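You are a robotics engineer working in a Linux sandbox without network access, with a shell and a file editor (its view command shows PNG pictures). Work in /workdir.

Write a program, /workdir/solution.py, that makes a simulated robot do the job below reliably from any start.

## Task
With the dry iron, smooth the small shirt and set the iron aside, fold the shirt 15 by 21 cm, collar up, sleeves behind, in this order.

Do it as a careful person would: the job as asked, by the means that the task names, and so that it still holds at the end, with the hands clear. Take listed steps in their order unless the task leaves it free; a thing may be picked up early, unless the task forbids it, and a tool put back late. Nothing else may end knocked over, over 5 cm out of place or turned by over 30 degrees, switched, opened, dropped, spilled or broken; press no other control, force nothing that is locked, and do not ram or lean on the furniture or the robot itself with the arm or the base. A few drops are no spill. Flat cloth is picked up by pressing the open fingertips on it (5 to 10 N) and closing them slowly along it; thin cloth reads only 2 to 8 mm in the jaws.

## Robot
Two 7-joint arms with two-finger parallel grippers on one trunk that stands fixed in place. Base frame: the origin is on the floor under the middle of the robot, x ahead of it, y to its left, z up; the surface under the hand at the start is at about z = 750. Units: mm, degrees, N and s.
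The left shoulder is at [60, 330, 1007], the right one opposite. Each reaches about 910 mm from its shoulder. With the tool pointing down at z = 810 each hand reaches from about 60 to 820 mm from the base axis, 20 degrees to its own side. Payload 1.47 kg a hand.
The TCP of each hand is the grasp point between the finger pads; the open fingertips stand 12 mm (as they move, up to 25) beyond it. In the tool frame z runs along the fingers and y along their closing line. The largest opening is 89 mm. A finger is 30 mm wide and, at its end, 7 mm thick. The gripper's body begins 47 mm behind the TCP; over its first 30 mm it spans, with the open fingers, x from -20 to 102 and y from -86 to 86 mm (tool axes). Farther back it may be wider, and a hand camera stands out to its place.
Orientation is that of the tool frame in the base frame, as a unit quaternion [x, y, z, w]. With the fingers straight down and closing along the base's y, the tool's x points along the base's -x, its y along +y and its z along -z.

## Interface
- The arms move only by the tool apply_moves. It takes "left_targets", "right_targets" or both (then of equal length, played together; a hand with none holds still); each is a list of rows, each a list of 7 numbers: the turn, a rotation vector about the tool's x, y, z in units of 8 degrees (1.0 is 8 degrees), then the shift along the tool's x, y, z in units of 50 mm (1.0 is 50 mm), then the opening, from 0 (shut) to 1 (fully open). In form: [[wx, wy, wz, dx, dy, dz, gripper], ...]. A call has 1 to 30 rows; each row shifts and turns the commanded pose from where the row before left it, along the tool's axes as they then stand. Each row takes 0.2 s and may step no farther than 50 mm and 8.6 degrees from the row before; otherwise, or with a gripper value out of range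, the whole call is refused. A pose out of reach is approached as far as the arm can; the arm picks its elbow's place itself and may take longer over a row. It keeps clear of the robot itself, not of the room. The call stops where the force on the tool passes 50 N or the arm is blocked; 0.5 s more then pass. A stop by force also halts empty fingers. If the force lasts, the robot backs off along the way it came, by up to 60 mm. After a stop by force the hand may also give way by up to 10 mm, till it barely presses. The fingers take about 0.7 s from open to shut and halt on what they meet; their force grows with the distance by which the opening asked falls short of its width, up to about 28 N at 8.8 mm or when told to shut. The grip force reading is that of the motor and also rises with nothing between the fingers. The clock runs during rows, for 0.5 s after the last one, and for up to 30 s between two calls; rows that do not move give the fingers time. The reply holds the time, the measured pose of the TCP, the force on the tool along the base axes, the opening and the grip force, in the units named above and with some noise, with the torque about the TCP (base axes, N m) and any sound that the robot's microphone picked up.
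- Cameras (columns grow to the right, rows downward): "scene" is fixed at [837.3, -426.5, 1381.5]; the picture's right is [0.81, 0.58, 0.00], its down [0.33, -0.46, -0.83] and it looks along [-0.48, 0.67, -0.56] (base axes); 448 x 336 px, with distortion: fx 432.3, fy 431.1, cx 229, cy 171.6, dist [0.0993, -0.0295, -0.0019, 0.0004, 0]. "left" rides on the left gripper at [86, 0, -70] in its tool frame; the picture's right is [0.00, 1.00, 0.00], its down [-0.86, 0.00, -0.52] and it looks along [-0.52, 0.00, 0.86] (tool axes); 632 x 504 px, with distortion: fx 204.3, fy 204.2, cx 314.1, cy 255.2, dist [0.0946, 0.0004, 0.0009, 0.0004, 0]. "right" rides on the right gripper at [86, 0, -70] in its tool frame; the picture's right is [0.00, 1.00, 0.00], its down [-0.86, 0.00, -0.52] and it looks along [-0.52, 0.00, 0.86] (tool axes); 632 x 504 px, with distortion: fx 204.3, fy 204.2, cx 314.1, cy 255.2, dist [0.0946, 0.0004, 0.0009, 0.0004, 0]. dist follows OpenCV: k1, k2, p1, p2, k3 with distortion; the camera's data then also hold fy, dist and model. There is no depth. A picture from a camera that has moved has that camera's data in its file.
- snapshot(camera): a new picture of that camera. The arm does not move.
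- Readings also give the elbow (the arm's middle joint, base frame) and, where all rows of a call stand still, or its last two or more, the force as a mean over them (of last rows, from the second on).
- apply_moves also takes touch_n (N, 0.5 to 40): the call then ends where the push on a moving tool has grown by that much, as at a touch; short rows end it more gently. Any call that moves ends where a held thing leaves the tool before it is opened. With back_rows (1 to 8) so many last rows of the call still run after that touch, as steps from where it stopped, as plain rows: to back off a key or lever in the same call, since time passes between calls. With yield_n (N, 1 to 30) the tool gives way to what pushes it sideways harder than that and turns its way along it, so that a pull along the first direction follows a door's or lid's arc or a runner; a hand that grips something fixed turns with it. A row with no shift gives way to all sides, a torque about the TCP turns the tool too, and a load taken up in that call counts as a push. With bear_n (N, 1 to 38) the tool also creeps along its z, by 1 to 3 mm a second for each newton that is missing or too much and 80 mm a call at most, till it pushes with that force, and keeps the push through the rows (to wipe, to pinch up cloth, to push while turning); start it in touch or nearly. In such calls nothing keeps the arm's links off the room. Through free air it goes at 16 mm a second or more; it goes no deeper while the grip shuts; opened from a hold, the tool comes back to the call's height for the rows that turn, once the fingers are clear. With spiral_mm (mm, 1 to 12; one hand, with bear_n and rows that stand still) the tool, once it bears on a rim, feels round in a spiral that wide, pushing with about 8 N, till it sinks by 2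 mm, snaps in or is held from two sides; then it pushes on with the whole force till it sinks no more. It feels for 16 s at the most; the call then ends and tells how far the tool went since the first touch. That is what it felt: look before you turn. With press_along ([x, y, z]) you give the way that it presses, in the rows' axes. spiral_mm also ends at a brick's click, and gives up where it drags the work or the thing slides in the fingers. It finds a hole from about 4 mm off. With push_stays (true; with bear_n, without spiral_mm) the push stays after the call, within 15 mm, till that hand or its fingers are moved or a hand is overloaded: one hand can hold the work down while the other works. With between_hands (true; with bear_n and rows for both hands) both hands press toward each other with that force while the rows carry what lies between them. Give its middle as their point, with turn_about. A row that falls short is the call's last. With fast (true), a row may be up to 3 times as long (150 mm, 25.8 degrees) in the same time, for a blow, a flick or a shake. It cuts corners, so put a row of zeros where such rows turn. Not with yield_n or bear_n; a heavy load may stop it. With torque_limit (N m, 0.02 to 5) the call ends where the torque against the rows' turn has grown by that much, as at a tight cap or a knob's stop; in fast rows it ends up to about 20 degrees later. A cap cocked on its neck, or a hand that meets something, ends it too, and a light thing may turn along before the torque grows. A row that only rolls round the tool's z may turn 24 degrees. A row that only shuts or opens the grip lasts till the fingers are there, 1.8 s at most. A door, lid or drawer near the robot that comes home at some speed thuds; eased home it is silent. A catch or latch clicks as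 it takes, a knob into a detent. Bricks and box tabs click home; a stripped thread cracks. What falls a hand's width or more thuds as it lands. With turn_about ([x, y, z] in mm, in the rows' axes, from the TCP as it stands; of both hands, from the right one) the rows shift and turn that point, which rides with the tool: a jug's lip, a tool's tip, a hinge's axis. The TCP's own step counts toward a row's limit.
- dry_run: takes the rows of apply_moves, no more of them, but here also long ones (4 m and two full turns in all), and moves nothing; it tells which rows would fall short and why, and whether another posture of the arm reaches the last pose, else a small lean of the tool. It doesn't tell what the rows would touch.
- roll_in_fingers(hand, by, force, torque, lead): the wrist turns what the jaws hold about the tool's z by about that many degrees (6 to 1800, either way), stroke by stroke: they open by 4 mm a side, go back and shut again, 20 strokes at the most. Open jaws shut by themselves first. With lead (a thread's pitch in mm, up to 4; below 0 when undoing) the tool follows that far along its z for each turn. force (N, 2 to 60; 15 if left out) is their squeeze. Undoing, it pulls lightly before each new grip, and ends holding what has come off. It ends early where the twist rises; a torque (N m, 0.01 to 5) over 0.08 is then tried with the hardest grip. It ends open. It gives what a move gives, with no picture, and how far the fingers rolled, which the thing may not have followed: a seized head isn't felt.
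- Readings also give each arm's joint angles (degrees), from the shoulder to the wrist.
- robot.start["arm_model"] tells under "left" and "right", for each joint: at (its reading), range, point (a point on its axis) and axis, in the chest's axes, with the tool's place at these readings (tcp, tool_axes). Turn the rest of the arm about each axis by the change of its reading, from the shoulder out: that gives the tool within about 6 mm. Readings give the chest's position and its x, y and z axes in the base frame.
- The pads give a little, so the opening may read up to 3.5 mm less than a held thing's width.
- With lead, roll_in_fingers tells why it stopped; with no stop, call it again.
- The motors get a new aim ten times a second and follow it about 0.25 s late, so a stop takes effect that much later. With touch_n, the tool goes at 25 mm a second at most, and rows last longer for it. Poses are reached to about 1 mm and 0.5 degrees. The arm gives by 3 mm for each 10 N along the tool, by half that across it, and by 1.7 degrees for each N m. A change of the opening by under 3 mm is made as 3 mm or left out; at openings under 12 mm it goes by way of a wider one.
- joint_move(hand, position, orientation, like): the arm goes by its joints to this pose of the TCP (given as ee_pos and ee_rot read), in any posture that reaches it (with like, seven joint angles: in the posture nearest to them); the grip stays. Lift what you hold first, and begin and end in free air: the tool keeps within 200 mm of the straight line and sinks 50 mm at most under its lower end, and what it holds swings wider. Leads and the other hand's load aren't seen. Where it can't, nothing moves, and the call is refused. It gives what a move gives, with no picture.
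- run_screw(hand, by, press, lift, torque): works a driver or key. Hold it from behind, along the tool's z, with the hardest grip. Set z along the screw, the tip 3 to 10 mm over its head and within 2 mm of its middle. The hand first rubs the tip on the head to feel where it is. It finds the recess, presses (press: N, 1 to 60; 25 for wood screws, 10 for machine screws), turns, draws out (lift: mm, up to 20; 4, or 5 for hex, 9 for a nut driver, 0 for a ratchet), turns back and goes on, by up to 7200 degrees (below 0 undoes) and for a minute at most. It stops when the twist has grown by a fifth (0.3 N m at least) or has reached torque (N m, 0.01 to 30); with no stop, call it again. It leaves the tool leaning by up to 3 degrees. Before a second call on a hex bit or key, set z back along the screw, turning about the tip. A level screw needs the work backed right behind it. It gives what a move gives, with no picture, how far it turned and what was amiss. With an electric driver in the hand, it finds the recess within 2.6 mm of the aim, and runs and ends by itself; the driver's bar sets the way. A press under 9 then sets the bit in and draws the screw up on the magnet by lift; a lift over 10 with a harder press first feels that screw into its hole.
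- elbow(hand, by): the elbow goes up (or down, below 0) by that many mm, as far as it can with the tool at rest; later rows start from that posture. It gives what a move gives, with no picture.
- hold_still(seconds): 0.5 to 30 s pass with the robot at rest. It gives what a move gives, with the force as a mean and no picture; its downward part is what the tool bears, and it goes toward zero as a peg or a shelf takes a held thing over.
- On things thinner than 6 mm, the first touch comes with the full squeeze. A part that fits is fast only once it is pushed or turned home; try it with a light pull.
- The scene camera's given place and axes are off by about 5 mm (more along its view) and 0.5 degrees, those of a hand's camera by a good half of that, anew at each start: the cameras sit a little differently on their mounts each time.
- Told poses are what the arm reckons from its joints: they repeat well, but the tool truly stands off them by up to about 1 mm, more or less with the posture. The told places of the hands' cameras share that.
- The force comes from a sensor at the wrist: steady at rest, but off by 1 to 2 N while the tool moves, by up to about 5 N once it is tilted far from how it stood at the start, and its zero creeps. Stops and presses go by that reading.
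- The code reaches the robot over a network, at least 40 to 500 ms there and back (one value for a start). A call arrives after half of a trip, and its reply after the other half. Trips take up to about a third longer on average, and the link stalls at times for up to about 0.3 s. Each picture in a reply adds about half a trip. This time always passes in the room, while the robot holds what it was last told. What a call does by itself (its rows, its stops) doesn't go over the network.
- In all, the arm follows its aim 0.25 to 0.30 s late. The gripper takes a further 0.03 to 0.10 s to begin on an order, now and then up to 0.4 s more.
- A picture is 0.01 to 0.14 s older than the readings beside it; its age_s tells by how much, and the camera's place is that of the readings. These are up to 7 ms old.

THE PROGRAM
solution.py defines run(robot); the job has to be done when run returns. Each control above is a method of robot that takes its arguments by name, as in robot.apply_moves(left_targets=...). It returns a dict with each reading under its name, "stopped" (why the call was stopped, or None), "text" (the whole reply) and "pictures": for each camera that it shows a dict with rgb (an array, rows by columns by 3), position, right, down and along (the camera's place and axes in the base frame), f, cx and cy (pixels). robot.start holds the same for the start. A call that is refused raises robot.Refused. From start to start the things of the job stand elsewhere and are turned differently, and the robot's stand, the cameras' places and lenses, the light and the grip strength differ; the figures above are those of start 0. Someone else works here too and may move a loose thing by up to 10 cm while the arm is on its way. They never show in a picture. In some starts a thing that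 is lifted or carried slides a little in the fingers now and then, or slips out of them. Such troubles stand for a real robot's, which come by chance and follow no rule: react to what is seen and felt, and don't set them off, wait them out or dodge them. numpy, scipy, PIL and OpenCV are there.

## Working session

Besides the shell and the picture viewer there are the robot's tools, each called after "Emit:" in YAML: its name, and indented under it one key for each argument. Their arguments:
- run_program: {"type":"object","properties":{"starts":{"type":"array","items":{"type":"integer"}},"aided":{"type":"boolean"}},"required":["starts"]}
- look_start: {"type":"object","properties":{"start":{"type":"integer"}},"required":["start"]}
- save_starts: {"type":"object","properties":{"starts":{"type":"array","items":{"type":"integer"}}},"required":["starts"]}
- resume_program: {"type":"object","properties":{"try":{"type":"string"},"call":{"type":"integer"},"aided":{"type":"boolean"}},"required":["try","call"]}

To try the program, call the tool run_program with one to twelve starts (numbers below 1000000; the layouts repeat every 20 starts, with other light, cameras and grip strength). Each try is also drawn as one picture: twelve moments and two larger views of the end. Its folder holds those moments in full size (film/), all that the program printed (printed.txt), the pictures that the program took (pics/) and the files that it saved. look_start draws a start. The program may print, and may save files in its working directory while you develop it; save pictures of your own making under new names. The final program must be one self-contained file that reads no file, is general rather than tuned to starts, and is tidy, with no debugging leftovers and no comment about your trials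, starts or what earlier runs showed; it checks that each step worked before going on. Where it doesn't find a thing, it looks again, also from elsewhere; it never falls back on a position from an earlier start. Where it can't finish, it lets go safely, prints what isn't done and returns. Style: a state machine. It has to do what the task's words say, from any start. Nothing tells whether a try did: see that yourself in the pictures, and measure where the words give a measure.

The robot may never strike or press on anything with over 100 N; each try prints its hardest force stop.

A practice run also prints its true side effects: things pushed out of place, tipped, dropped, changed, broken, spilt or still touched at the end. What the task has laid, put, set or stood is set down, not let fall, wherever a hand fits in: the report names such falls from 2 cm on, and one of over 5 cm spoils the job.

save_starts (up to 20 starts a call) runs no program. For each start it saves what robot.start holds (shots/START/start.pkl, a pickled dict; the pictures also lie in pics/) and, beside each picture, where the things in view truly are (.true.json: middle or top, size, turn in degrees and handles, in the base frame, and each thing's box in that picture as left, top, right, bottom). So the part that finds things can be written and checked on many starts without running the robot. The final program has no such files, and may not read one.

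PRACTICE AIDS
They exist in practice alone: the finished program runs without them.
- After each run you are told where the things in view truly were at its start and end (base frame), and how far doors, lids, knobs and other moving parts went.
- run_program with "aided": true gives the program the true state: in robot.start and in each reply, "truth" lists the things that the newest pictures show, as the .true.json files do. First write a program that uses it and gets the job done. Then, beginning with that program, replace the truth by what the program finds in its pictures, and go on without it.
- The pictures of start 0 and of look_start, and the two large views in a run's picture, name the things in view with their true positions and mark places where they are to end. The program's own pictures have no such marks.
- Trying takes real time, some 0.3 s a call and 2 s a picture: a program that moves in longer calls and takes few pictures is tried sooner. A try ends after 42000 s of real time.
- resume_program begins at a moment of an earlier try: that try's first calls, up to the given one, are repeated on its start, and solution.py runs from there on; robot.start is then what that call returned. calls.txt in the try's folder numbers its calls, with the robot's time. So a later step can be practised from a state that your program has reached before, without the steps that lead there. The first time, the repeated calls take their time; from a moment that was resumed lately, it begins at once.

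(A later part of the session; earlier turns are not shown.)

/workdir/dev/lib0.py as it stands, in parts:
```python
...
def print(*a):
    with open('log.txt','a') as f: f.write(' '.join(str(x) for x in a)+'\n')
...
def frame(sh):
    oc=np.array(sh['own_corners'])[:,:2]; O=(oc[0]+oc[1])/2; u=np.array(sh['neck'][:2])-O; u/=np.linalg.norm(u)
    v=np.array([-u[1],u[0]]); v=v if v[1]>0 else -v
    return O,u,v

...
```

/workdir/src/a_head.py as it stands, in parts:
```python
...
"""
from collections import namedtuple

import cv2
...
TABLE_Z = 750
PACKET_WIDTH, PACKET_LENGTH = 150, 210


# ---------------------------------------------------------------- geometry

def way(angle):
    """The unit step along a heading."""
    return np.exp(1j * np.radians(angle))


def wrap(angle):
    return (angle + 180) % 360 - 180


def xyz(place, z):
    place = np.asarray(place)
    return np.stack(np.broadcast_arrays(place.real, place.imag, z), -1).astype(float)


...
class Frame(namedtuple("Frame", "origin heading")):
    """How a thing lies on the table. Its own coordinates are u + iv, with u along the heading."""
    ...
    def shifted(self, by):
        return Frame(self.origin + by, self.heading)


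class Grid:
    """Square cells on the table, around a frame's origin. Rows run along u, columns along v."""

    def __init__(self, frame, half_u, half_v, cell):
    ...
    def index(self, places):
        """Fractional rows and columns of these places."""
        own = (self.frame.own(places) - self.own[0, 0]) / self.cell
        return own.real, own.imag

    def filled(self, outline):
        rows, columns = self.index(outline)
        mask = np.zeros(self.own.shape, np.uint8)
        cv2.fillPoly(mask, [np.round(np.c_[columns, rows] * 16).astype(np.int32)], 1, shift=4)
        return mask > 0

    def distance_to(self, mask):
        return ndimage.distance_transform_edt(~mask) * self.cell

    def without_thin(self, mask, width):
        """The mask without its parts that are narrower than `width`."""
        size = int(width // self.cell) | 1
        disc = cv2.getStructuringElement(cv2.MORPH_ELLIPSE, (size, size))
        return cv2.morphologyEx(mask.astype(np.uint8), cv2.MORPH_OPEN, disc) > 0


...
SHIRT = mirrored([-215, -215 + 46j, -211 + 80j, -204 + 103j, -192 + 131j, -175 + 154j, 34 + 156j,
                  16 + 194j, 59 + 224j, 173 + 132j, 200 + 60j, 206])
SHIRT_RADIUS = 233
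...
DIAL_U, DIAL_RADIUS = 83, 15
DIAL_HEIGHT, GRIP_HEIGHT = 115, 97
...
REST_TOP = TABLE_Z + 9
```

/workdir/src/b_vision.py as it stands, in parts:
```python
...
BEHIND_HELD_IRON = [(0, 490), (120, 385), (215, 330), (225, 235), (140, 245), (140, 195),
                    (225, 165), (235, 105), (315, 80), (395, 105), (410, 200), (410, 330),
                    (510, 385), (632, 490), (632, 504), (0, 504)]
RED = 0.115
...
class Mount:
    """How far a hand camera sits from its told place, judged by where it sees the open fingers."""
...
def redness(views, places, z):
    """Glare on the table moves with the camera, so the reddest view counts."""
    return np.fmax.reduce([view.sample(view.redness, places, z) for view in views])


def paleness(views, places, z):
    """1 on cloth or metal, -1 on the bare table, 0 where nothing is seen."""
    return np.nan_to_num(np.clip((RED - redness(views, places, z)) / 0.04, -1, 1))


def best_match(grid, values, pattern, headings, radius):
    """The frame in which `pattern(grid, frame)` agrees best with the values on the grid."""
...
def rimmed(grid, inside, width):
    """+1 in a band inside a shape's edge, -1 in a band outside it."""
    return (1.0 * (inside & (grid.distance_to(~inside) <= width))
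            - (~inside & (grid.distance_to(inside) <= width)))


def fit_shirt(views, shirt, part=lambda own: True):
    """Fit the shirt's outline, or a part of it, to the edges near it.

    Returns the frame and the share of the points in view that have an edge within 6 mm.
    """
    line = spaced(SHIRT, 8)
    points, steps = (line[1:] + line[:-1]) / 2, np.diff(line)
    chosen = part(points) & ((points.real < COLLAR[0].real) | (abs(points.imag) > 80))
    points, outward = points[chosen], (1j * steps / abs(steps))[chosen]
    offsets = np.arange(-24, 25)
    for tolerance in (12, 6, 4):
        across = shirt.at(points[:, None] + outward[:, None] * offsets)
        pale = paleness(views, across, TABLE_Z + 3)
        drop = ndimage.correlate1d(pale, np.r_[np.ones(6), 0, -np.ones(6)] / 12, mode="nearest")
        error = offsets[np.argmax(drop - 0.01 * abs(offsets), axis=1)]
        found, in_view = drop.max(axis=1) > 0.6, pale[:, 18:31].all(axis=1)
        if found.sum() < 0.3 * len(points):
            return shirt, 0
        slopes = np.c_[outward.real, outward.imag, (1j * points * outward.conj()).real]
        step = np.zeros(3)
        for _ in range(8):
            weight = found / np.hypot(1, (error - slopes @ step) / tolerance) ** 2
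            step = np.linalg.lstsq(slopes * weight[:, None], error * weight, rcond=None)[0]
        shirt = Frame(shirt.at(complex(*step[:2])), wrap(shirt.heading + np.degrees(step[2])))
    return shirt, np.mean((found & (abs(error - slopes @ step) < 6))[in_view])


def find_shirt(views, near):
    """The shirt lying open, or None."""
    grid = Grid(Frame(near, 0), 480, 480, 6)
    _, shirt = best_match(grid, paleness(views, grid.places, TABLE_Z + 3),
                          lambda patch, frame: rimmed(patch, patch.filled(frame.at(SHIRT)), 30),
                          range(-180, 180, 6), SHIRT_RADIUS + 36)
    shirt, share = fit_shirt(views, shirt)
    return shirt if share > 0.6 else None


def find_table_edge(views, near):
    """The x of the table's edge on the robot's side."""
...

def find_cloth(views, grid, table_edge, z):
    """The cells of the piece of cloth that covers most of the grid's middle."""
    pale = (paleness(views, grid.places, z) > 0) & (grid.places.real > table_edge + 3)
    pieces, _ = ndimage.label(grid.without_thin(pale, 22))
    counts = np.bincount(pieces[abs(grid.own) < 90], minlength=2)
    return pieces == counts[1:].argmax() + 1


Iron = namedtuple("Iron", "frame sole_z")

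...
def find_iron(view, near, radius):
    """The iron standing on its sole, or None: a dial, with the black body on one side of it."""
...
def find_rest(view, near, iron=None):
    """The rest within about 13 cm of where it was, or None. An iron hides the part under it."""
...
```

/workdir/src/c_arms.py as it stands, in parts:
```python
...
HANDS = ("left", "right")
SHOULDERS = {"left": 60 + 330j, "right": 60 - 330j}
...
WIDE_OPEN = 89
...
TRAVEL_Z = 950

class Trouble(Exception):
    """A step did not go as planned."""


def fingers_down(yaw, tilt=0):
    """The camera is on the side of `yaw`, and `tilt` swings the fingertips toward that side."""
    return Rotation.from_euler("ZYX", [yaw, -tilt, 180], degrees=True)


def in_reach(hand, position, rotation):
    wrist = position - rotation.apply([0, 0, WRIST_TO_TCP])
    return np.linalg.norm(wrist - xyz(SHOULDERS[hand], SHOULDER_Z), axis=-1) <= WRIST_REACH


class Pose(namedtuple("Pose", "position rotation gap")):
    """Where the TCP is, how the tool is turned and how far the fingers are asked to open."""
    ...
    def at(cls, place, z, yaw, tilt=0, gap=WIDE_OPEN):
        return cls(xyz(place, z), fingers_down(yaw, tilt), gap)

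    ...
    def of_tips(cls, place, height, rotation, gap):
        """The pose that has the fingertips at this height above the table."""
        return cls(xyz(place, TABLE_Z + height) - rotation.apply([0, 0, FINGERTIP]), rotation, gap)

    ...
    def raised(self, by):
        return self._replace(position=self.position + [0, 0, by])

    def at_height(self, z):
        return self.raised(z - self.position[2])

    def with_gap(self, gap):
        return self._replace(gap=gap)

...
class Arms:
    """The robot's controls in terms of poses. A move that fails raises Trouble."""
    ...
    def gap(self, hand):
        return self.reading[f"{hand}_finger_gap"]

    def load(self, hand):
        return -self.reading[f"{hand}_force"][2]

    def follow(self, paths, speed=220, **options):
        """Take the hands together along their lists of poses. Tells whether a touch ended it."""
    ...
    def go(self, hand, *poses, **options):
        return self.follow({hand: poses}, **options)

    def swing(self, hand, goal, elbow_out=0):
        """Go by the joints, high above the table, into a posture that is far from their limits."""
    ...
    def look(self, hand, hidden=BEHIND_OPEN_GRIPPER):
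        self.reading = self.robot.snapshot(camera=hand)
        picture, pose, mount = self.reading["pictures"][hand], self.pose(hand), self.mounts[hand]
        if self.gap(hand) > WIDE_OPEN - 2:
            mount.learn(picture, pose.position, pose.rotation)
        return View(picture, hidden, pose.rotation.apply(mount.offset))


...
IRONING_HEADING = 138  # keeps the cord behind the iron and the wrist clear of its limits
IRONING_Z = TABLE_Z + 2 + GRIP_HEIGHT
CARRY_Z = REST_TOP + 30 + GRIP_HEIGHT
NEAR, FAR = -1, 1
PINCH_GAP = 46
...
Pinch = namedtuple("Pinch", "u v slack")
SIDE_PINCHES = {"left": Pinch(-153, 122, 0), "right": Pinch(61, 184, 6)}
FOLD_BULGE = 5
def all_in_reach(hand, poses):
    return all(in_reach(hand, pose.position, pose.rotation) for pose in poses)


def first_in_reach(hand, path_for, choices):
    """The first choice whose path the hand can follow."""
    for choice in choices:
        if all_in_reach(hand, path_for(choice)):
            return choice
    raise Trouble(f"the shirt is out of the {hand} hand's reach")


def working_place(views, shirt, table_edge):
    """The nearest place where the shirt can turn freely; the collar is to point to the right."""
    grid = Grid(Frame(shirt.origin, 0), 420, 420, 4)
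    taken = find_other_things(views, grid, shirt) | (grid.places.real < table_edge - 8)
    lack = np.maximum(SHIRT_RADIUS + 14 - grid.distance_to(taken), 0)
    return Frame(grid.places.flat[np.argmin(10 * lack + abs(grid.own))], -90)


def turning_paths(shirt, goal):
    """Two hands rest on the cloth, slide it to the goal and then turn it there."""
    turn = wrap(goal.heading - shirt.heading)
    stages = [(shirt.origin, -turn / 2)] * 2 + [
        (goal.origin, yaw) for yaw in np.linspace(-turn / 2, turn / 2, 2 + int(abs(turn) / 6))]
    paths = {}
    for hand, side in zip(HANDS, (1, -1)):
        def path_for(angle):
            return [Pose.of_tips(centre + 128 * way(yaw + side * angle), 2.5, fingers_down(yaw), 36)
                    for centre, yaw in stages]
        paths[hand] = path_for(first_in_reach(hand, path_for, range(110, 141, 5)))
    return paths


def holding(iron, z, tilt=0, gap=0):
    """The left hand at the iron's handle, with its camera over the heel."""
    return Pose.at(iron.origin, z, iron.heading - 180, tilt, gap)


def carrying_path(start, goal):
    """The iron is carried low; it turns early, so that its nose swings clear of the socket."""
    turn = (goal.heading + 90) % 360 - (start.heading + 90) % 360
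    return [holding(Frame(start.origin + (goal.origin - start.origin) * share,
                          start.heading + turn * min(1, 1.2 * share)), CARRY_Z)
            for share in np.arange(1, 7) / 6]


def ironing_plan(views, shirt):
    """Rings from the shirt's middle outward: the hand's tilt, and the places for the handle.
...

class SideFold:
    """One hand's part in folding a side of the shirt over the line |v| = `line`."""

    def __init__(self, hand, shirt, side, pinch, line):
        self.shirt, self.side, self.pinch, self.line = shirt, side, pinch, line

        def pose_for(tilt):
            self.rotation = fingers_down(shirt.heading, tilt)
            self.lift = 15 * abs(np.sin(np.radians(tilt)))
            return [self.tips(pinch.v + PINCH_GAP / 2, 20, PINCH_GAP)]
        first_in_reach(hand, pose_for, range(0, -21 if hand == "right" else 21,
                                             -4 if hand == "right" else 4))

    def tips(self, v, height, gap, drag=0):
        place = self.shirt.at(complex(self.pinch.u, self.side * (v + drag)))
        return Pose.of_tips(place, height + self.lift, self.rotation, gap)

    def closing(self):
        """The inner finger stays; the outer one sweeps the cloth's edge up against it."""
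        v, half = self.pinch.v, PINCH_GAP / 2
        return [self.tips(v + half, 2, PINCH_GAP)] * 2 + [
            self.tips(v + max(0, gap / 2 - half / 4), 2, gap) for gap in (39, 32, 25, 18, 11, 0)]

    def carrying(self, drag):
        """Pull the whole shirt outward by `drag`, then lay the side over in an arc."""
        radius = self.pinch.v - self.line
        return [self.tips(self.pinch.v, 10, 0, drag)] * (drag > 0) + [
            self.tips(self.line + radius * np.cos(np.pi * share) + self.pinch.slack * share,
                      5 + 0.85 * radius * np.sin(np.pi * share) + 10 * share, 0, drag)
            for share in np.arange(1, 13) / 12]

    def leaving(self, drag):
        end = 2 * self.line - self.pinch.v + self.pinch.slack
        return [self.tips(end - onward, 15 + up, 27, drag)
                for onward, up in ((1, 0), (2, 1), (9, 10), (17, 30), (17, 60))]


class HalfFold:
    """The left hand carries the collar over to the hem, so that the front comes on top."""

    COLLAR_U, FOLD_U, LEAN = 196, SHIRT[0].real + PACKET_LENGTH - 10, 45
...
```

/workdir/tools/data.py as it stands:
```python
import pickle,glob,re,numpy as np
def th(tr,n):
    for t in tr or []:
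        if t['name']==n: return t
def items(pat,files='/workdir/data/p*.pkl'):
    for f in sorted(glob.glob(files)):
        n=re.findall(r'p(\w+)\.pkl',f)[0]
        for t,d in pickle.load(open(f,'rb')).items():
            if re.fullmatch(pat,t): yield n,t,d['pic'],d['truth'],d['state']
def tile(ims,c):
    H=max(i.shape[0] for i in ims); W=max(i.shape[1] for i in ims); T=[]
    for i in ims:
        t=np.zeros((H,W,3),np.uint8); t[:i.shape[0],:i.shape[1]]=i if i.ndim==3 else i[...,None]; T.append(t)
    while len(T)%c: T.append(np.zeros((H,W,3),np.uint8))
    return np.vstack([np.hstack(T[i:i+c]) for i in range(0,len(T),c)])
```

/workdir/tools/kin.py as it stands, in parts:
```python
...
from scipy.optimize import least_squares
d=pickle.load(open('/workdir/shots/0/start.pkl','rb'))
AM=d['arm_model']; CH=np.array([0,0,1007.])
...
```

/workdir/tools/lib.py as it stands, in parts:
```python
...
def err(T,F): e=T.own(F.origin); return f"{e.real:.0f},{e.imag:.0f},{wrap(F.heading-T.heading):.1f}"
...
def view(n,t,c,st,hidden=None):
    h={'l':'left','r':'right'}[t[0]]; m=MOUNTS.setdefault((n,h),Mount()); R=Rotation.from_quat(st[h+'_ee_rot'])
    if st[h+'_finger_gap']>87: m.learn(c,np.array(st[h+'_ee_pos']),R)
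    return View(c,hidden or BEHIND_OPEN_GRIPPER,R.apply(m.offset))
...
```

View /workdir/out/a.png

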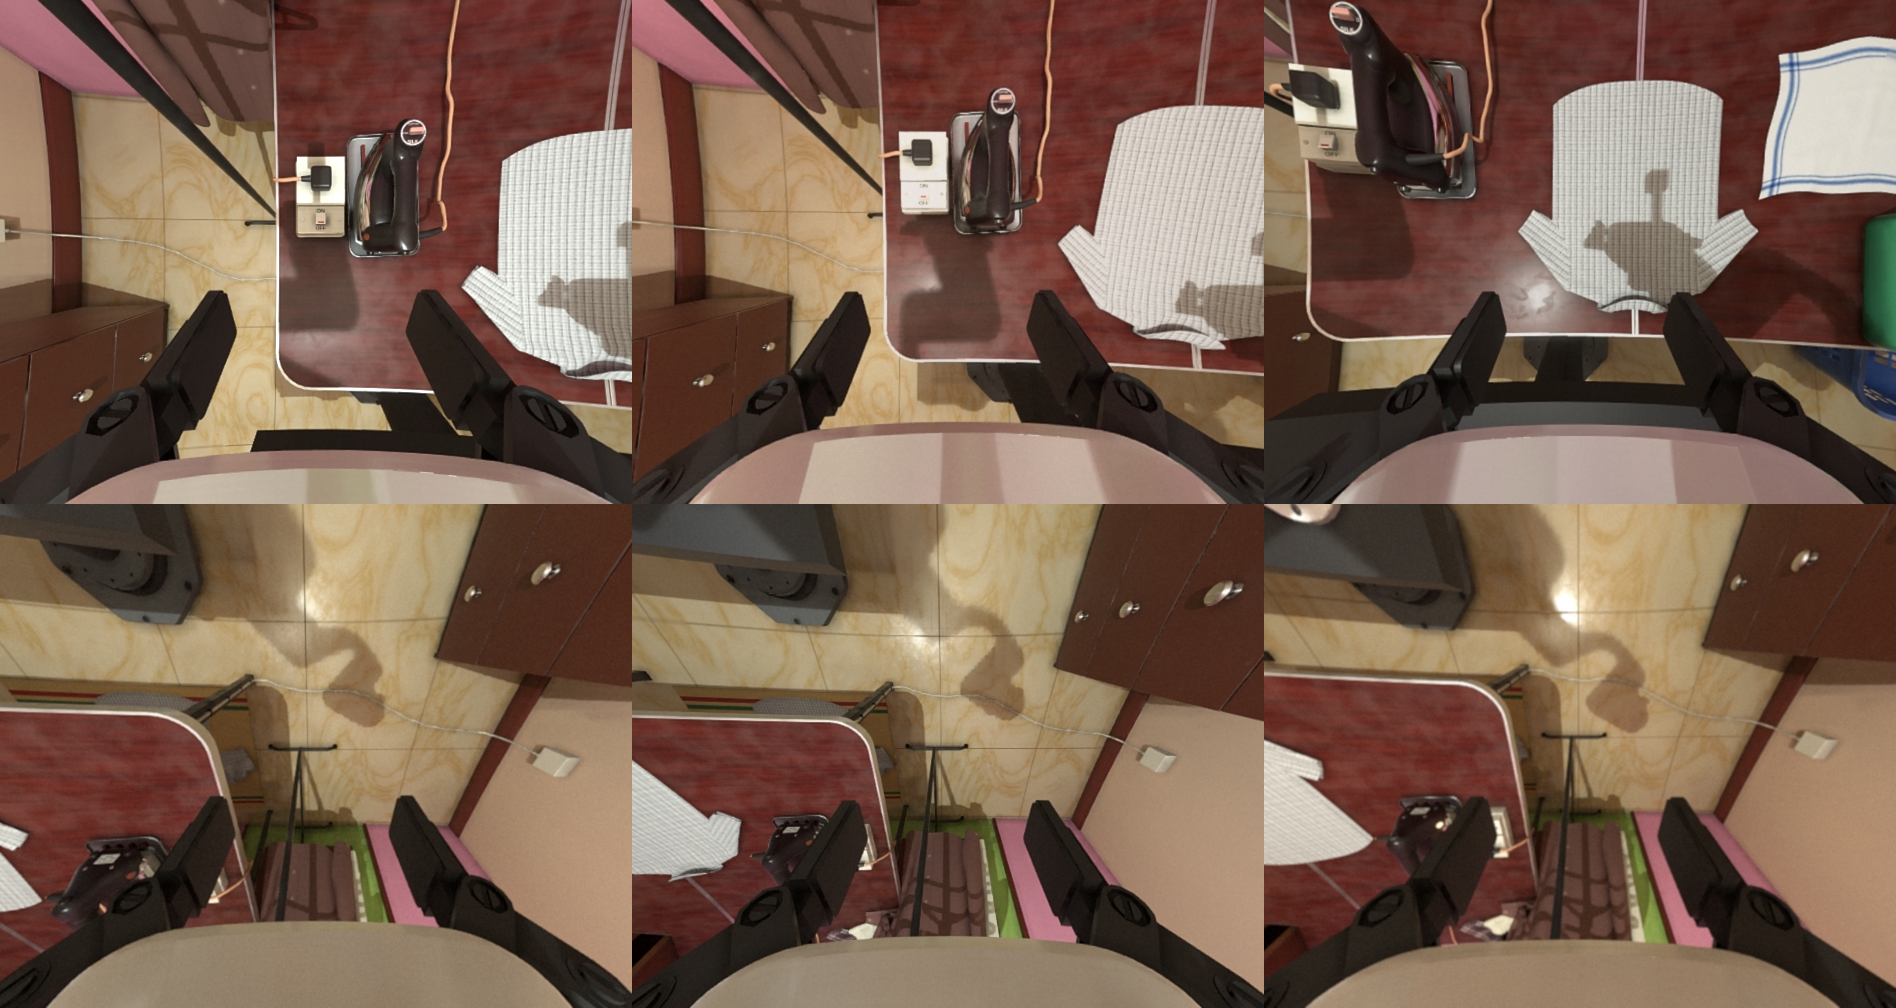

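```bash
cd /workdir; python3 - <<'E'
p='src/b_vision.py'; s=open(p).read()
s=s.replace('''def fit_shirt(views, shirt, part=lambda own: True):
    """Fit the shirt's outline, or a part of it, to the edges near it.
''','''def whole(own):
    return np.ones(np.shape(own), bool)


def fit_shirt(views, shirt, part=whole):
    """Fit the shirt's outline, or a part of it, to the edges near it.
''')
s=s.replace('''def find_shirt(views, near):
    """The shirt lying open, or None."""
    grid = Grid(Frame(near, 0), 480, 480, 6)
    _, shirt = best_match(grid, paleness(views, grid.places, TABLE_Z + 3),
                          lambda patch, frame: rimmed(patch, patch.filled(frame.at(SHIRT)), 30),
                          range(-180, 180, 6), SHIRT_RADIUS + 36)
    shirt, share = fit_shirt(views, shirt)
    return shirt if share > 0.6 else None
''','''def find_shirt(views, near, part=whole):
    """The shirt, by that part of it which is still to lie open; or None."""
    def pattern(patch, frame):
        return rimmed(patch, patch.filled(frame.at(SHIRT)), 30) * part(frame.own(patch.places))

    grid = Grid(Frame(near, 0), 480, 480, 6)
    _, shirt = best_match(grid, paleness(views, grid.places, TABLE_Z + 3), pattern,
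                          range(-180, 180, 6), SHIRT_RADIUS + 36)
    shirt, share = fit_shirt(views, shirt, part)
    return shirt if share > 0.65 else None
''')
a=s.index('def find_cloth'); b=s.index('Iron = namedtuple')
s=s[:a]+'''Outline = namedtuple("Outline", "frame length width")


class Cloth:
    """The piece of cloth that covers most of the table around a frame's origin."""

    def __init__(self, views, near, table_edge):
        self.grid = grid = Grid(near, 340, 340, 2)
        pale = (paleness(views, grid.places, TABLE_Z + 6) > 0) & (grid.places.real > table_edge + 3)
        pieces, _ = ndimage.label(grid.without_thin(pale, 22))
        counts = np.bincount(pieces[abs(grid.own) < 200], minlength=2)
        self.mask = pieces == counts[1:].argmax() + 1
        self.places = grid.places[self.mask]
        if len(self.places) * grid.cell ** 2 < PACKET_WIDTH * PACKET_LENGTH / 2:
            raise Trouble("the shirt is not in sight")

    def has_moved(self, views):
        """Whether bare table shows where the cloth was."""
        bare = redness(views, self.grid.places, TABLE_Z + 6) > RED + 0.09
        return self.grid.without_thin(bare & (self.grid.distance_to(~self.mask) > 6), 16).any()

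    def outline(self):
        """The smallest rectangle round the cloth, with its length about along the grid's u."""
        boxes = []
        for heading in self.grid.frame.heading + np.arange(-20, 20.1, 0.5):
            own = self.places / way(heading)
            low, high = (complex(end(own.real), end(own.imag)) for end in (np.min, np.max))
            boxes.append(Outline(Frame((low + high) / 2 * way(heading), heading),
                                 (high - low).real, (high - low).imag))
        return min(boxes, key=lambda box: box.length * box.width)


'''+s[b:]
open(p,'w').write(s)
p='src/c_arms.py'; s=open(p).read()
s=s.replace('''class Trouble(Exception):
    """A step did not go as planned."""


''','')
a=s.index('class SideFold:')
s=s[:a]+'''class SideFold:
    """One hand's part in folding a side of the shirt over the line |v| = `line`."""

    def __init__(self, hand, shirt, side, pinch, line):
        self.shirt, self.side, self.pinch, self.line = shirt, side, pinch, line
        for tilt in range(0, 21, 4):
            self.tilt = tilt if hand == "left" else -tilt
            if all_in_reach(hand, self.closing()):
                return
        raise Trouble(f"the shirt's edge is out of the {hand} hand's reach")

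    def tips(self, v, height, gap):
        return Pose.of_tips(self.shirt.at(complex(self.pinch.u, self.side * v)),
                            height + corner_drop(self.tilt),
                            fingers_down(self.shirt.heading, self.tilt), gap)

    def closing(self):
        """The inner finger stays; the outer one sweeps the cloth's edge up against it."""
        v, half = self.pinch.v, PINCH_GAP / 2
        return [self.tips(v + half, 2, PINCH_GAP)] * 2 + [
            self.tips(v + max(0, gap / 2 - half / 4), 2, gap) for gap in (39, 32, 25, 18, 11, 0)]

    def pulling(self, drag):
        return [self.tips(self.pinch.v + drag, 10, 0)]

    def carrying(self, drag):
        radius = self.pinch.v - self.line
        return [self.tips(drag + self.line + radius * np.cos(np.pi * s) + self.pinch.slack * s,
                          5 + 0.85 * radius * np.sin(np.pi * s) + 10 * s, 0)
                for s in np.arange(1, 13) / 12]

    def leaving(self, drag):
        end = drag + 2 * self.line - self.pinch.v + self.pinch.slack
        return [self.tips(end - onward, 15 + up, 27)
                for onward, up in ((1, 0), (2, 1), (9, 10), (17, 30), (17, 60))]


class HalfFold:
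    """One hand carries the collar over to the hem, so that the shirt's front comes on top."""

    COLLAR_U, FOLD_U, SLACK, LEAN = 196, SHIRT[0].real + PACKET_LENGTH - 10, 14, 45

    def __init__(self, shirt):
        self.shirt = shirt
        for self.tilt, self.hand in itertools.product(range(0, 41, 5), HANDS):
            if all_in_reach(self.hand, self.closing() + self.carrying() + self.leaving()):
                return
        raise Trouble("the collar is out of reach")

    def tips(self, u, height, share, gap):
        lean = Rotation.from_rotvec(xyz(way(self.shirt.heading - 90), 0) * self.LEAN * share,
                                    degrees=True)
        return Pose.of_tips(self.shirt.at(u), height + corner_drop(self.tilt),
                            lean * fingers_down(self.shirt.heading + 90, self.tilt), gap)

    def closing(self):
        """The collar stands up, so it is taken without pressing on the layers below."""
        return [self.tips(self.COLLAR_U, 9, 0, gap) for gap in (PINCH_GAP, 38, 30, 22, 14, 0)]

    def carrying(self):
        radius = self.COLLAR_U - self.FOLD_U
        return [self.tips(self.FOLD_U + radius * np.cos(np.pi * s) + self.SLACK * s,
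                          9 + 0.85 * radius * np.sin(np.pi * s) + 18 * s, s, 0)
                for s in np.arange(1, 19) / 18]

    def leaving(self):
        end = 2 * self.FOLD_U - self.COLLAR_U + self.SLACK
        return [self.tips(end - onward, 27 + up, 1, 36)
                for onward, up in ((1, 0), (2, 1), (15, 8), (30, 25), (40, 55), (40, 95))]
'''
a=s.index('def first_in_reach'); b=s.index('def working_place')
s=s[:a]+'''def corner_drop(tilt):
    """How far a tilted finger's corner stands below the middle of its end."""
    return 15 * abs(np.sin(np.radians(tilt)))


'''+s[b:]
a=s.index('    paths = {}\n    for hand, side'); b=s.index('def holding')
s=s[:a]+'''    for angle in range(110, 141, 5):
        paths = {hand: [Pose.of_tips(centre + 128 * way(yaw + side * angle), 2.5,
                                     fingers_down(yaw), 36) for centre, yaw in stages]
                 for hand, side in zip(HANDS, (1, -1))}
        if all(all_in_reach(hand, path) for hand, path in paths.items()):
            return paths
    raise Trouble("the shirt is out of reach")


'''+s[b:]
open(p,'w').write(s)
p='src/a_head.py'; s=open(p).read()
s=s.replace("from collections import namedtuple\n","import itertools\nfrom collections import Counter, namedtuple\n")
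s=s.replace('''PACKET_WIDTH, PACKET_LENGTH = 150, 210

''','''PACKET_WIDTH, PACKET_LENGTH = 150, 210


class Trouble(Exception):
    """A step did not go as planned."""

''')
open(p,'w').write(s)
E
cat > src/d_job.py <<'E'


# ---------------------------------------------------------------- the job

CAMERA_DOWN = 31  # the tilt at which a hand camera looks straight down
PARKED = {"left": Pose.at(280 + 480j, 1000, 0), "right": Pose.at(320 - 500j, 1000, 0, 15)}
LOOKOUTS = {"left": (520 + 330j, 480 + 130j, 560 - 40j), "right": (410 - 70j, 430 - 280j, 430 + 120j)}
HOVER_Z = REST_TOP + GRIP_HEIGHT + 66
CLEAR_Z = 925
MOST_TRIES = 5
STEPS = ("smoothing the shirt", "setting the iron aside", "folding the sides in",
         "folding the shirt to size")


class Job:
    """Each state is a method that returns the next state. After Trouble it is tried again."""

    def __init__(self, robot):
        self.arms = Arms(robot)
        self.tries = Counter()
        self.done = set()
        self.shirt = self.cloth = self.views = self.table_edge = None
        self.iron = self.iron_home = self.ironing = None
        self.iron_state = self.smooth  # what the iron is taken up for
        self.iron_is_aside = True
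        self.side = NEAR

    def run(self):
        state = self.locate_shirt
        while state:
            self.tries[state.__name__] += 1
            if self.tries[state.__name__] > MOST_TRIES:
                print(f"Giving up at {state.__name__}.")
                state = self.give_up
            try:
                state = state()
            except Trouble as trouble:
                print(f"{state.__name__}: {trouble}")
                state = self.recover(state)
        for step in STEPS:
            if step not in self.done:
                print(f"Not done: {step}.")

    def recover(self, state):
        self.let_go()
        if state in (self.take_iron, self.smooth, self.locate_rest, self.put_iron):
            return self.take_iron
        if state in (self.fold_side, self.tuck_in):
            return self.inspect_side
        return {self.turn_shirt: self.align_shirt, self.fold_in_half: self.inspect_packet,
                self.give_up: None, self.withdraw: None}.get(state, state)

    # ---- states: laying the shirt ready

    def locate_shirt(self):
        self.park("left")
        for place in LOOKOUTS["right"]:
            self.arms.swing("right", Pose.at(place, 1050, 0, CAMERA_DOWN))
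            views = [self.arms.look("right")]
            self.shirt = find_shirt(views, place + 140)
            if self.shirt:
                self.table_edge = find_table_edge(views, self.shirt.origin)
                return self.align_shirt
        raise Trouble("the shirt was not found")

    def align_shirt(self):
        self.look_at_cloth(self.shirt)
        self.shirt = find_shirt(self.views, self.shirt.origin)
        if not self.shirt:
            return self.locate_shirt
        goal = working_place(self.views, self.shirt, self.table_edge)
        turns = self.tries["turn_shirt"]
        if not self.shirt.is_near(goal, 14 + 8 * turns, 4 + 2 * turns):
            return self.turn_shirt
        if STEPS[0] in self.done:
            return self.fold_side
        self.ironing = ironing_plan(self.views, self.shirt)
        self.iron_state = self.smooth
        return self.locate_iron

    def turn_shirt(self):
        paths = turning_paths(self.shirt, working_place(self.views, self.shirt, self.table_edge))
        self.approach_cloth({hand: path[0] for hand, path in paths.items()})
        self.arms.follow(paths, speed=70, bear_n=3)
        self.rise(HANDS)
        return self.align_shirt

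    # ---- states: ironing

    def locate_iron(self):
        self.park("right")
        for place in LOOKOUTS["left"]:
            self.arms.swing("left", Pose.at(place, 1070, 0, CAMERA_DOWN))
            iron = find_iron(self.arms.look("left"), place + 180, 280)
            if iron:
                self.iron = iron.frame
                self.swing_over("left", holding(self.iron, 1000), elbow_out=35)
                return self.take_iron
        raise Trouble("the iron was not found")

    def take_iron(self):
        iron = self.look_at_iron()
        if not iron:
            return self.locate_iron
        self.iron_home = self.iron_home or iron.frame
        grip = holding(iron.frame, np.clip(iron.sole_z, TABLE_Z, REST_TOP) + GRIP_HEIGHT)
        self.arms.go("left", grip.raised(30).with_gap(64), grip.with_gap(64), speed=110)
        self.iron_is_aside = False
        self.arms.go("left", grip)
        self.lift_iron()
        return self.iron_state

    def smooth(self):
        tilt, path = self.ironing
        middle = Frame(path[0], IRONING_HEADING)
        self.carry_iron(middle)
        if self.cloth.has_moved([self.arms.look("left", BEHIND_HELD_IRON)]):
            return self.locate_rest
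        self.set_iron_down(middle, IRONING_Z)
        self.shift_grip(middle, tilt)
        strokes = [holding(Frame(place, IRONING_HEADING), IRONING_Z, tilt) for place in path]
        down = strokes[0].rotation.inv().apply([0, 0, -1]).tolist()
        self.arms.go("left", *strokes, speed=65, bear_n=6, press_along=down)
        self.shift_grip(middle, 0)
        self.lift_iron()
        if not self.cloth.has_moved([self.arms.look("left", BEHIND_HELD_IRON)]):
            self.done.add(STEPS[0])
        return self.locate_rest

    def locate_rest(self):
        """From beside it, where the iron in the hand does not hide it."""
        self.iron_state, home = self.locate_rest, self.iron_home
        for offset, heading in ((-92 - 255j, IRONING_HEADING), (-92 - 225j, 160)):
            self.carry_iron(Frame(home.origin + offset, heading))
            rest = find_rest(self.arms.look("left", BEHIND_HELD_IRON), home)
            if rest:
                self.iron_home = home if rest.is_near(home, 15, 10) else rest
                break
        return self.put_iron

    def put_iron(self):
        self.iron_state = self.put_iron
        self.carry_iron(self.iron_home)
        self.set_iron_down(self.iron_home, REST_TOP + GRIP_HEIGHT)
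        self.release_iron()
        iron = self.look_at_iron()
        if not (iron and iron.frame.is_near(self.iron_home, 20, 12)):
            raise Trouble("the iron does not stand on its rest")
        self.iron_is_aside = True
        if STEPS[0] in self.done:
            self.done.add(STEPS[1])
        self.arms.go("left", holding(self.iron.shifted(-60), 1000, gap=WIDE_OPEN))
        self.park("left")
        return self.align_shirt

    # ---- states: folding

    def fold_side(self):
        if self.side == NEAR:
            self.lay_over(SIDE_PINCHES, PACKET_WIDTH / 2 - FOLD_BULGE, self.drag())
        else:
            own = self.shirt.own(self.cloth.places)
            near_edge = np.percentile(own.imag[own.imag < 0], 1)
            line = np.clip(near_edge + PACKET_WIDTH, 66, 82) - FOLD_BULGE
            self.lay_over(SIDE_PINCHES, line)
        return self.inspect_side

    def inspect_side(self):
        self.look_at_cloth(self.shirt)
        self.shirt = (find_shirt(self.views, self.shirt.origin, lambda own: own.imag > 20)
                      or self.shirt)
        if fit_shirt(self.views, self.shirt, lambda own: own.imag * self.side > 100)[1] > 0.75:
            return self.fold_side
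        if self.overhang():
            return self.tuck_in
        if self.side == NEAR:
            self.side = FAR
            del self.tries["fold_side"], self.tries["inspect_side"], self.tries["tuck_in"]
            return self.fold_side
        self.done.add(STEPS[2])
        return self.fold_in_half

    def tuck_in(self):
        pinch = self.overhang()
        self.lay_over({"left" if pinch.u < -45 else "right": pinch}, PACKET_WIDTH / 2 - FOLD_BULGE)
        return self.inspect_side

    def fold_in_half(self):
        strip = self.cloth.outline().frame
        self.shirt = Frame(strip.at(3), strip.heading)
        fold = HalfFold(self.shirt)
        hand = fold.hand
        self.approach_cloth({hand: fold.closing()[0]})
        self.arms.go(hand, *fold.closing())
        self.check_cloth_held([hand])
        self.arms.go(hand, *fold.carrying())
        self.check_cloth_held([hand])
        self.arms.go(hand, *fold.leaving())
        self.rise([hand])
        return self.inspect_packet

    def inspect_packet(self):
        self.look_at_cloth(Frame(self.shirt.at(-PACKET_LENGTH / 2), self.shirt.heading))
        _, length, width = self.cloth.outline()
        print(f"The shirt measures {width:.0f} by {length:.0f} mm.")
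        if length > 1.8 * PACKET_LENGTH:
            return self.fold_in_half
        if abs(length - PACKET_LENGTH) < 25 and abs(width - PACKET_WIDTH) < 25:
            self.done.add(STEPS[3])
        return self.withdraw

    # ---- states: ending

    def withdraw(self):
        for hand in HANDS:
            self.park(hand)

    def give_up(self):
        """A hot iron is not to stay on the shirt or on the table."""
        if not self.iron_is_aside:
            self.let_go()
            self.iron_state = self.put_iron
            if self.take_iron() == self.put_iron:
                self.put_iron()
        return self.withdraw

    # ---- steps of both hands

    def park(self, hand):
        if np.linalg.norm(self.arms.pose(hand).position - PARKED[hand].position) > 20:
            self.arms.swing(hand, PARKED[hand])

    def swing_over(self, hand, pose, elbow_out=0):
        """To this pose or, if that is too far, to one that is nearer to the shoulder."""
        while not in_reach(hand, pose.position, pose.rotation):
            pose = pose._replace(position=pose.position + xyz(SHOULDERS[hand] - pose.place, 0) / 20)
        self.arms.swing(hand, pose, elbow_out)

    def rise(self, hands):
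        poses = {hand: self.arms.pose(hand) for hand in hands}
        self.arms.follow({hand: [pose.at_height(max(pose.position[2], CLEAR_Z))]
                          for hand, pose in poses.items()})

    def let_go(self):
        """Set down what the hands hold, open them and lift them clear."""
        for hand in HANDS:
            pose = self.arms.pose(hand)
            if pose.position[2] > TRAVEL_Z and pose.gap > 0:
                continue
            with contextlib.suppress(Trouble):
                if hand == "left" and not self.iron_is_aside:
                    if self.iron_hangs():
                        self.arms.go(hand, pose.at_height(IRONING_Z - 12), speed=25, touch_n=6)
                    self.release_iron()
                else:
                    self.arms.go(hand, pose.with_gap(max(pose.gap, 30)))
            with contextlib.suppress(Trouble):
                self.rise([hand])

    # ---- steps with the iron

    def look_at_iron(self):
        """From right over its handle; the hand follows it if it stands elsewhere."""
        for _ in range(3):
            expected = self.iron
            self.arms.go("left", holding(expected, HOVER_Z, gap=WIDE_OPEN))
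            iron = find_iron(self.arms.look("left"), expected.at(DIAL_U), 150)
            if not iron:
                return None
            self.iron = iron.frame
            if iron.frame.is_near(expected, 15, 10):
                break
        return iron

    def held_iron(self):
        pose = self.arms.pose("left")
        return Frame(pose.place, wrap(pose.yaw + 180))

    def iron_hangs(self):
        return 23 < self.arms.gap("left") < 35 and self.arms.load("left") > 4.5

    def lift_iron(self):
        self.arms.go("left", self.arms.pose("left").at_height(CARRY_Z), speed=60)
        if not self.iron_hangs():
            raise Trouble("the iron did not come up with the hand")

    def carry_iron(self, goal):
        self.arms.go("left", *carrying_path(self.held_iron(), goal), speed=78)
        if not self.iron_hangs():
            raise Trouble("the iron has slipped out of the hand")

    def set_iron_down(self, frame, z):
        self.arms.go("left", holding(frame, z + 12), speed=60)
        if not self.arms.go("left", holding(frame, z - 12), speed=25, touch_n=6):
            raise Trouble("the iron did not touch down")

    def shift_grip(self, frame, tilt):
        """With the iron standing, loosen the fingers and take it anew at the proper height."""
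        grip = holding(frame, IRONING_Z, tilt)
        self.arms.go("left", self.arms.pose("left").with_gap(34))
        self.arms.go("left", grip.with_gap(34), grip)
        if not 23 < self.arms.gap("left") < 35:
            raise Trouble("the handle is not between the fingers")

    def release_iron(self):
        self.iron = self.held_iron()
        self.arms.go("left", self.arms.pose("left").with_gap(64))
        self.arms.go("left", self.arms.pose("left").at_height(HOVER_Z))

    # ---- steps with the cloth

    def look_at_cloth(self, near):
        """Two pictures from different places, since the table shines."""
        self.views = []
        for offset in (-195 - 105j, -120 + 65j):
            place = near.origin + offset
            goals = {"left": [PARKED["left"]],
                     "right": [Pose.at(complex(max(place.real, 330), place.imag), 985, 0,
                                       CAMERA_DOWN)]}
            self.arms.follow(goals)
            self.views.append(self.arms.look("right"))
        self.cloth = Cloth(self.views, near, self.table_edge)

    def approach_cloth(self, goals):
        """Bring the fingertips just over the cloth, after a last look that it is still there."""
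        for hand, aside in (("right", -45j), ("left", 45j)):
            if hand in goals:
                above = goals[hand]._replace(position=xyz(goals[hand].place + aside, TRAVEL_Z))
                self.swing_over(hand, above)
            else:
                self.park(hand)
        self.arms.follow({hand: [goal.raised(90).with_gap(WIDE_OPEN)]
                          for hand, goal in goals.items()})
        if self.cloth.has_moved([self.arms.look(hand) for hand in goals]):
            raise Trouble("the shirt has been moved")
        self.lower(goals)

    def lower(self, goals):
        self.arms.follow({hand: [goal.raised(28)] for hand, goal in goals.items()}, speed=150)
        self.arms.follow({hand: [goal.raised(3)] for hand, goal in goals.items()}, speed=50)

    def empty_hands(self, hands):
        return [hand for hand in hands if self.arms.gap(hand) < 1.5]

    def check_cloth_held(self, hands):
        if self.empty_hands(hands):
            raise Trouble("the cloth is not between the fingers")

    def drag(self):
        """How far the shirt is pulled in: clear of the iron, in easy reach, but on the table."""
        x = self.shirt.origin.real
        wanted = x - min(self.iron_home.origin.real - 182, 470)
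        return float(np.clip(wanted, 0, max(0, x - self.table_edge - PACKET_WIDTH / 2 - 23)))

    def overhang(self):
        """The pinch for what juts out farthest on the side being folded, or None."""
        own = self.shirt.own(self.cloth.places)
        out = own.imag * self.side
        if out.max() < PACKET_WIDTH / 2 + 35:
            return None
        return Pinch(np.median(own.real[out > out.max() - 20]), out.max() - 34, 3)

    def lay_over(self, pinches, line, drag=0):
        """Pinch the shirt's edge, pull the whole shirt outward by `drag`, and fold the side in."""
        folds, empty = {}, list(pinches)
        for shift in (0, 8, -10):
            for hand in empty:
                pinch = pinches[hand]._replace(v=pinches[hand].v + shift)
                folds[hand] = SideFold(hand, self.shirt, self.side, pinch, line)
            starts = {hand: folds[hand].closing()[0] for hand in empty}
            if shift:
                self.arms.follow({hand: [self.arms.pose(hand).raised(25)] for hand in empty})
                self.lower(starts)
            else:
                self.approach_cloth(starts)
            self.arms.follow({hand: folds[hand].closing() for hand in empty}, bear_n=7)
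            empty = self.empty_hands(folds)
            if not empty:
                break
        self.check_cloth_held(folds)
        if drag:
            self.arms.follow({hand: fold.pulling(drag) for hand, fold in folds.items()}, speed=110)
            self.shirt = Frame(self.shirt.at(1j * self.side * drag), self.shirt.heading)
        self.arms.follow({hand: fold.carrying(drag) for hand, fold in folds.items()}, speed=160)
        self.arms.follow({hand: fold.leaving(drag) for hand, fold in folds.items()})
        self.rise(folds)


def run(robot):
    Job(robot).run()
E
python3 - <<'E'
p='/workdir/src/a_head.py'; s=open(p).read()
s=s.replace("import itertools\n","import contextlib\nimport itertools\n")
s=s.replace('''        return Frame(self.origin + by, self.heading)
''','''        return Frame(self.origin + by, self.heading)

    def is_near(self, other, distance, angle):
        return (abs(self.origin - other.origin) < distance
                and abs(wrap(self.heading - other.heading)) < angle)
''')
open(p,'w').write(s)
E
```

```text
(no output)
```

```bash
cd /workdir; cat > tools/build.sh <<'E'
#!/bin/bash
# build.sh [dev file ...]  -> solution.py
cd /workdir; cat src/[a-d]_*.py "$@" > solution.py; python3 -m py_compile solution.py && wc -l solution.py
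E
chmod +x tools/build.sh
cat > tools/fake2.py <<'E'
"""offline stand-in with a flat synthetic world: catches coding errors, long rows, reach"""
import sys,pickle,time
exec(open('/workdir/tools/lib.py').read())
LAY={0:(498,-21,189),1:(504,-70,5),2:(448,-120,175),5:(654,-120,-10),6:(648,30,180),8:(548,30,170),11:(548,-170,180),13:(504,-120,10),14:(598,-120,170),15:(604,31,0),18:(654,29,12)}
class Refused(Exception): pass
U,Vv=np.meshgrid(np.arange(632.),np.arange(504.)); RAY=np.stack([(U-314)/204,(Vv-255)/204,U*0+1],-1)
class Fake:
    Refused=Refused
    def __init__(s,n):
        s.start=pickle.load(open('/workdir/shots/0/start.pkl','rb')); s.st=dict(s.start,stopped=None,text='')
        x,y,h=LAY[n]; s.c=complex(x,y); s.shirt=Frame(s.c,h); s.cut=lambda o:True; s.iron=Frame(s.c+92+372j,0); s.held=False; s.t=0; s.n=0; s.near={'left':(1e9,),'right':(1e9,)}; s.far=0; s.path=[]
    def rep(s): s.t+=0.8; s.n+=1; return dict(s.st)
    def setp(s,h,p,R):
        s.st[h+'_ee_pos']=list(p); s.st[h+'_ee_rot']=R.as_quat().tolist()
        d=np.linalg.norm(p-R.apply([0,0,237])-xyz(SHOULDERS[h],1002)); s.near[h]=min(s.near[h],(round(d),np.round(p).tolist())); s.far=max(s.far,d)
    def apply_moves(s,left_targets=None,right_targets=None,**kw):
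        if left_targets and right_targets: assert len(left_targets)==len(right_targets)
        s.st['stopped']=None
        for h,rows in (('left',left_targets),('right',right_targets)):
            if not rows: continue
            assert len(rows)<=30
            p=np.array(s.st[h+'_ee_pos']); R=Rotation.from_quat(s.st[h+'_ee_rot'])
            for r in rows:
                assert np.linalg.norm(r[:3])*8<=8.6,('turn',r); assert np.linalg.norm(r[3:6])<=1,('shift',r); assert 0<=r[6]<=1
                p=p+R.apply(np.array(r[3:6])*50); R=R*Rotation.from_rotvec(np.array(r[:3])*8,degrees=True); s.setp(h,p,R)
                if s.held and 'bear_n' in kw: s.path.append(complex(*p[:2]))
            g=r[6]*89
            if 'touch_n' in kw: s.st['stopped']='the force on the tool changed by as much as was asked'; s.setp(h,p+[0,0,12],R)
            if h=='left':
                s.held=g<20 and (s.held or (abs(complex(*p[:2])-s.iron.origin)<10 and p[2]>840))
                if s.held: x=R.apply([-1,0,0]); s.iron=Frame(complex(*p[:2]),np.degrees(np.arctan2(x[1],x[0])))
                s.st['left_force']=[0,0,-9 if s.held else 0]
            s.st[h+'_finger_gap']=28 if s.held and h=='left' else max(g,4)
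        s.t+=0.2*len(left_targets or right_targets); return s.rep()
    def joint_move(s,hand,position,orientation,like=None):
        json.dumps([position,orientation,like]); s.st['stopped']=None; s.setp(hand,np.array(position),Rotation.from_quat(orientation)); s.t+=3; return s.rep()
    def snapshot(s,camera):
        p=np.array(s.st[camera+'_ee_pos']); R=Rotation.from_quat(s.st[camera+'_ee_rot'])
        A=R.apply([[0,1,0],[-.857,0,-.515],[-.515,0,.857]]); c=p+R.apply([86,0,-70]); d=RAY@A; t=(753-c[2])/np.minimum(d[...,2],-1e-3); P=(c[0]+t*d[...,0])+1j*(c[1]+t*d[...,1])
        g=Grid(s.shirt,260,260,1); m=g.filled(s.shirt.at(SHIRT))&s.cut(g.own); q=P-s.c
        pale=(ndimage.map_coordinates(m*1.,g.index(P),order=0)>0)|(q.real<-248)|((q.real>3)&(q.real<243)&(q.imag<-228))|((q.real>2)&(q.real<237)&(q.imag>300)&(q.imag<435))
        rgb=np.where(pale[...,None],[200,200,200],[110,45,45]).astype(np.uint8)
        return dict(s.rep(),pictures={camera:dict(rgb=rgb,position=c,right=A[0],down=A[1],along=A[2],f=204,fy=204,cx=314,cy=255,dist=[0]*5)})
Mount.learn=lambda *a:None
class J(Job):
    def turn_shirt(s):
        g=working_place(s.views,s.shirt,s.table_edge); r=super().turn_shirt(); W.shirt=g; print('  goal',np.round(g.origin-W.c),'edge',round(s.table_edge-W.c.real),end=''); return r
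    def lay_over(s,pinches,line,drag=0):
        tl=[SideFold(h,s.shirt,s.side,p,line).tilt for h,p in pinches.items()]
        super().lay_over(pinches,line,drag); W.shirt=W.shirt.shifted(-drag); print(f' line {line:.0f} drag {drag:.0f} tilt {tl}',end='')
        W.cut=(lambda o:o.imag>-75) if s.side==NEAR else (lambda o:abs(o.imag)<75)
    def fold_in_half(s):
        r=super().fold_in_half(); f=HalfFold(s.shirt); print(' half',f.hand,f.tilt,err(W.shirt,s.shirt)); W.cut=lambda o:(abs(o.imag)<75)&(o.real<-5); return r
    def smooth(s):
        r=super().smooth(); g=Grid(W.shirt,260,260,4); m=g.filled(W.shirt.at(SHIRT)); dw=sum(g.filled(Frame(p,138).at(SOLE))*0.2 for p in W.path)
        print(f' tilt {s.ironing[0]} rows {len(W.path)} cover {(dw[m]>0).mean():.3f} >1s {(dw[m]>1).mean():.3f} max {dw.max():.0f}s')
        im=np.dstack([np.clip(dw*60,0,255),m*120,m*0]).astype(np.uint8); r_,c_=g.index(np.array(W.path)); im=cv2.resize(im,None,fx=3,fy=3,interpolation=0); cv2.polylines(im,[np.c_[c_*3,r_*3].astype(np.int32)],False,(255,255,255)); IM.append(im[::-1,::-1]); return r
find_iron=lambda *a:Iron(W.iron,759); find_rest=lambda *a:Frame(W.c+92+372j,2); IM=[]
for n in map(int,sys.argv[1:] or LAY):
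    W=Fake(n); t=time.time(); print(n,LAY[n],end=''); J(W).run(); print('   calls',W.n,'t',round(W.t),'cpu',round(time.time()-t),'near',W.near,'far',round(W.far))
cv2.imwrite('/workdir/out/a.png',tile(IM,4))
E
python3 tools/fake2.py 2>&1 | tail -60
```

```text
0 (498, -21, 189)  goal (-0+20j) edge -249 tilt 10 rows 222 cover 0.955 >1s 0.923 max 12s
 line 70 drag 90 tilt [0, 0] line 73 drag 0 tilt [0, 0] half left 0 -2,0,-0.0
The shirt measures 144 by 206 mm.
   calls 108 t 242 cpu 3 near {'left': (288, [286.0, 152.0, 784.0]), 'right': (272, [326.0, -281.0, 992.0])} far 702
1 (504, -70, 5)  goal (-0+20j) edge -246 tilt 20 rows 222 cover 0.955 >1s 0.923 max 12s
 line 70 drag 90 tilt [0, 0] line 72 drag 0 tilt [0, 0] half left 0 -2,-1,0.2
The shirt measures 146 by 204 mm.
   calls 108 t 243 cpu 3 near {'left': (316, [380.0, 110.0, 849.0]), 'right': (267, [326.0, -284.0, 991.0])} far 693
2 (448, -120, 175)  goal 16j edge -246 tilt 20 rows 222 cover 0.955 >1s 0.909 max 12s
 line 70 drag 90 tilt [0, 0] line 70 drag 0 tilt [0, 0] half left 0 -2,0,0.2
The shirt measures 148 by 206 mm.
   calls 108 t 243 cpu 2 near {'left': (298, [358.0, 157.0, 819.0]), 'right': (202, [174.0, -165.0, 784.0])} far 704
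5 (654, -120, -10)  goal (-0+16j) edge -246 tilt 30 rows 193 cover 0.907 >1s 0.855 max 12s
 line 70 drag 148 tilt [0, 0] line 71 drag 0 tilt [0, 0] half left 25 -2,-1,-0.1
The shirt measures 144 by 206 mm.
   calls 107 t 238 cpu 2 near {'left': (333, [431.0, 260.0, 948.0]), 'right': (267, [330.0, -209.0, 985.0])} far 729
6 (648, 30, 180)  goal (-0+20j) edge -246 tilt 30 rows 217 cover 0.955 >1s 0.918 max 12s
 line 70 drag 148 tilt [0, 0] line 71 drag 0 tilt [0, -4] half left 0 -2,-0,0.0
The shirt measures 144 by 204 mm.
   calls 108 t 244 cpu 2 near {'left': (343, [378.0, 203.0, 784.0]), 'right': (281, [324.0, -288.0, 994.0])} far 720
8 (548, 30, 170)  goal (-0+20j) edge -249 tilt 20 rows 222 cover 0.955 >1s 0.923 max 12s
 line 70 drag 90 tilt [0, 0] line 71 drag 0 tilt [0, 0] half left 0 -2,-1,-0.1
The shirt measures 144 by 206 mm.
   calls 108 t 244 cpu 4 near {'left': (304, [336.0, 203.0, 784.0]), 'right': (281, [324.0, -288.0, 994.0])} far 691
11 (548, -170, 180)  goal 20j edge -249 tilt 30 rows 207 cover 0.954 >1s 0.901 max 11s
 line 70 drag 90 tilt [0, 0] line 71 drag 0 tilt [0, 0] half right 10 -2,-1,-0.1
The shirt measures 144 by 206 mm.
   calls 106 t 236 cpu 3 near {'left': (335, [313.0, 357.0, 984.0]), 'right': (246, [274.0, -211.0, 784.0])} far 716
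13 (504, -120, 10)  goal (-0+20j) edge -246 tilt 30 rows 222 cover 0.955 >1s 0.921 max 12s
 line 70 drag 90 tilt [0, 0] line 70 drag 0 tilt [0, 0] half left 5 -2,-1,0.2
The shirt measures 148 by 204 mm.
   calls 108 t 244 cpu 3 near {'left': (305, [380.0, 60.0, 849.0]), 'right': (241, [230.0, -161.0, 784.0])} far 715
14 (598, -120, 170)  goal (-0+20j) edge -246 tilt 30 rows 207 cover 0.954 >1s 0.904 max 12s
 line 70 drag 128 tilt [0, 0] line 71 drag 0 tilt [0, 0] half left 15 -2,-1,-0.0
The shirt measures 144 by 206 mm.
   calls 107 t 240 cpu 3 near {'left': (342, [390.0, 294.0, 955.0]), 'right': (269, [330.0, -205.0, 985.0])} far 719
15 (604, 31, 0)  goal (-0+20j) edge -246 tilt 30 rows 222 cover 0.955 >1s 0.923 max 12s
 line 70 drag 134 tilt [0, 0] line 71 drag 0 tilt [0, 0] half left 0 -2,-1,-0.0
The shirt measures 144 by 206 mm.
   calls 108 t 245 cpu 2 near {'left': (315, [348.0, 204.0, 784.0]), 'right': (281, [324.0, -287.0, 994.0])} far 702
18 (654, 29, 12)  goal (-0+20j) edge -246 tilt 30 rows 215 cover 0.955 >1s 0.917 max 12s
 line 70 drag 148 tilt [0, 0] line 71 drag 0 tilt [0, -8] half left 0 -2,-1,-0.1
The shirt measures 144 by 206 mm.
   calls 108 t 245 cpu 3 near {'left': (349, [384.0, 202.0, 784.0]), 'right': (281, [324.0, -288.0, 994.0])} far 718
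```

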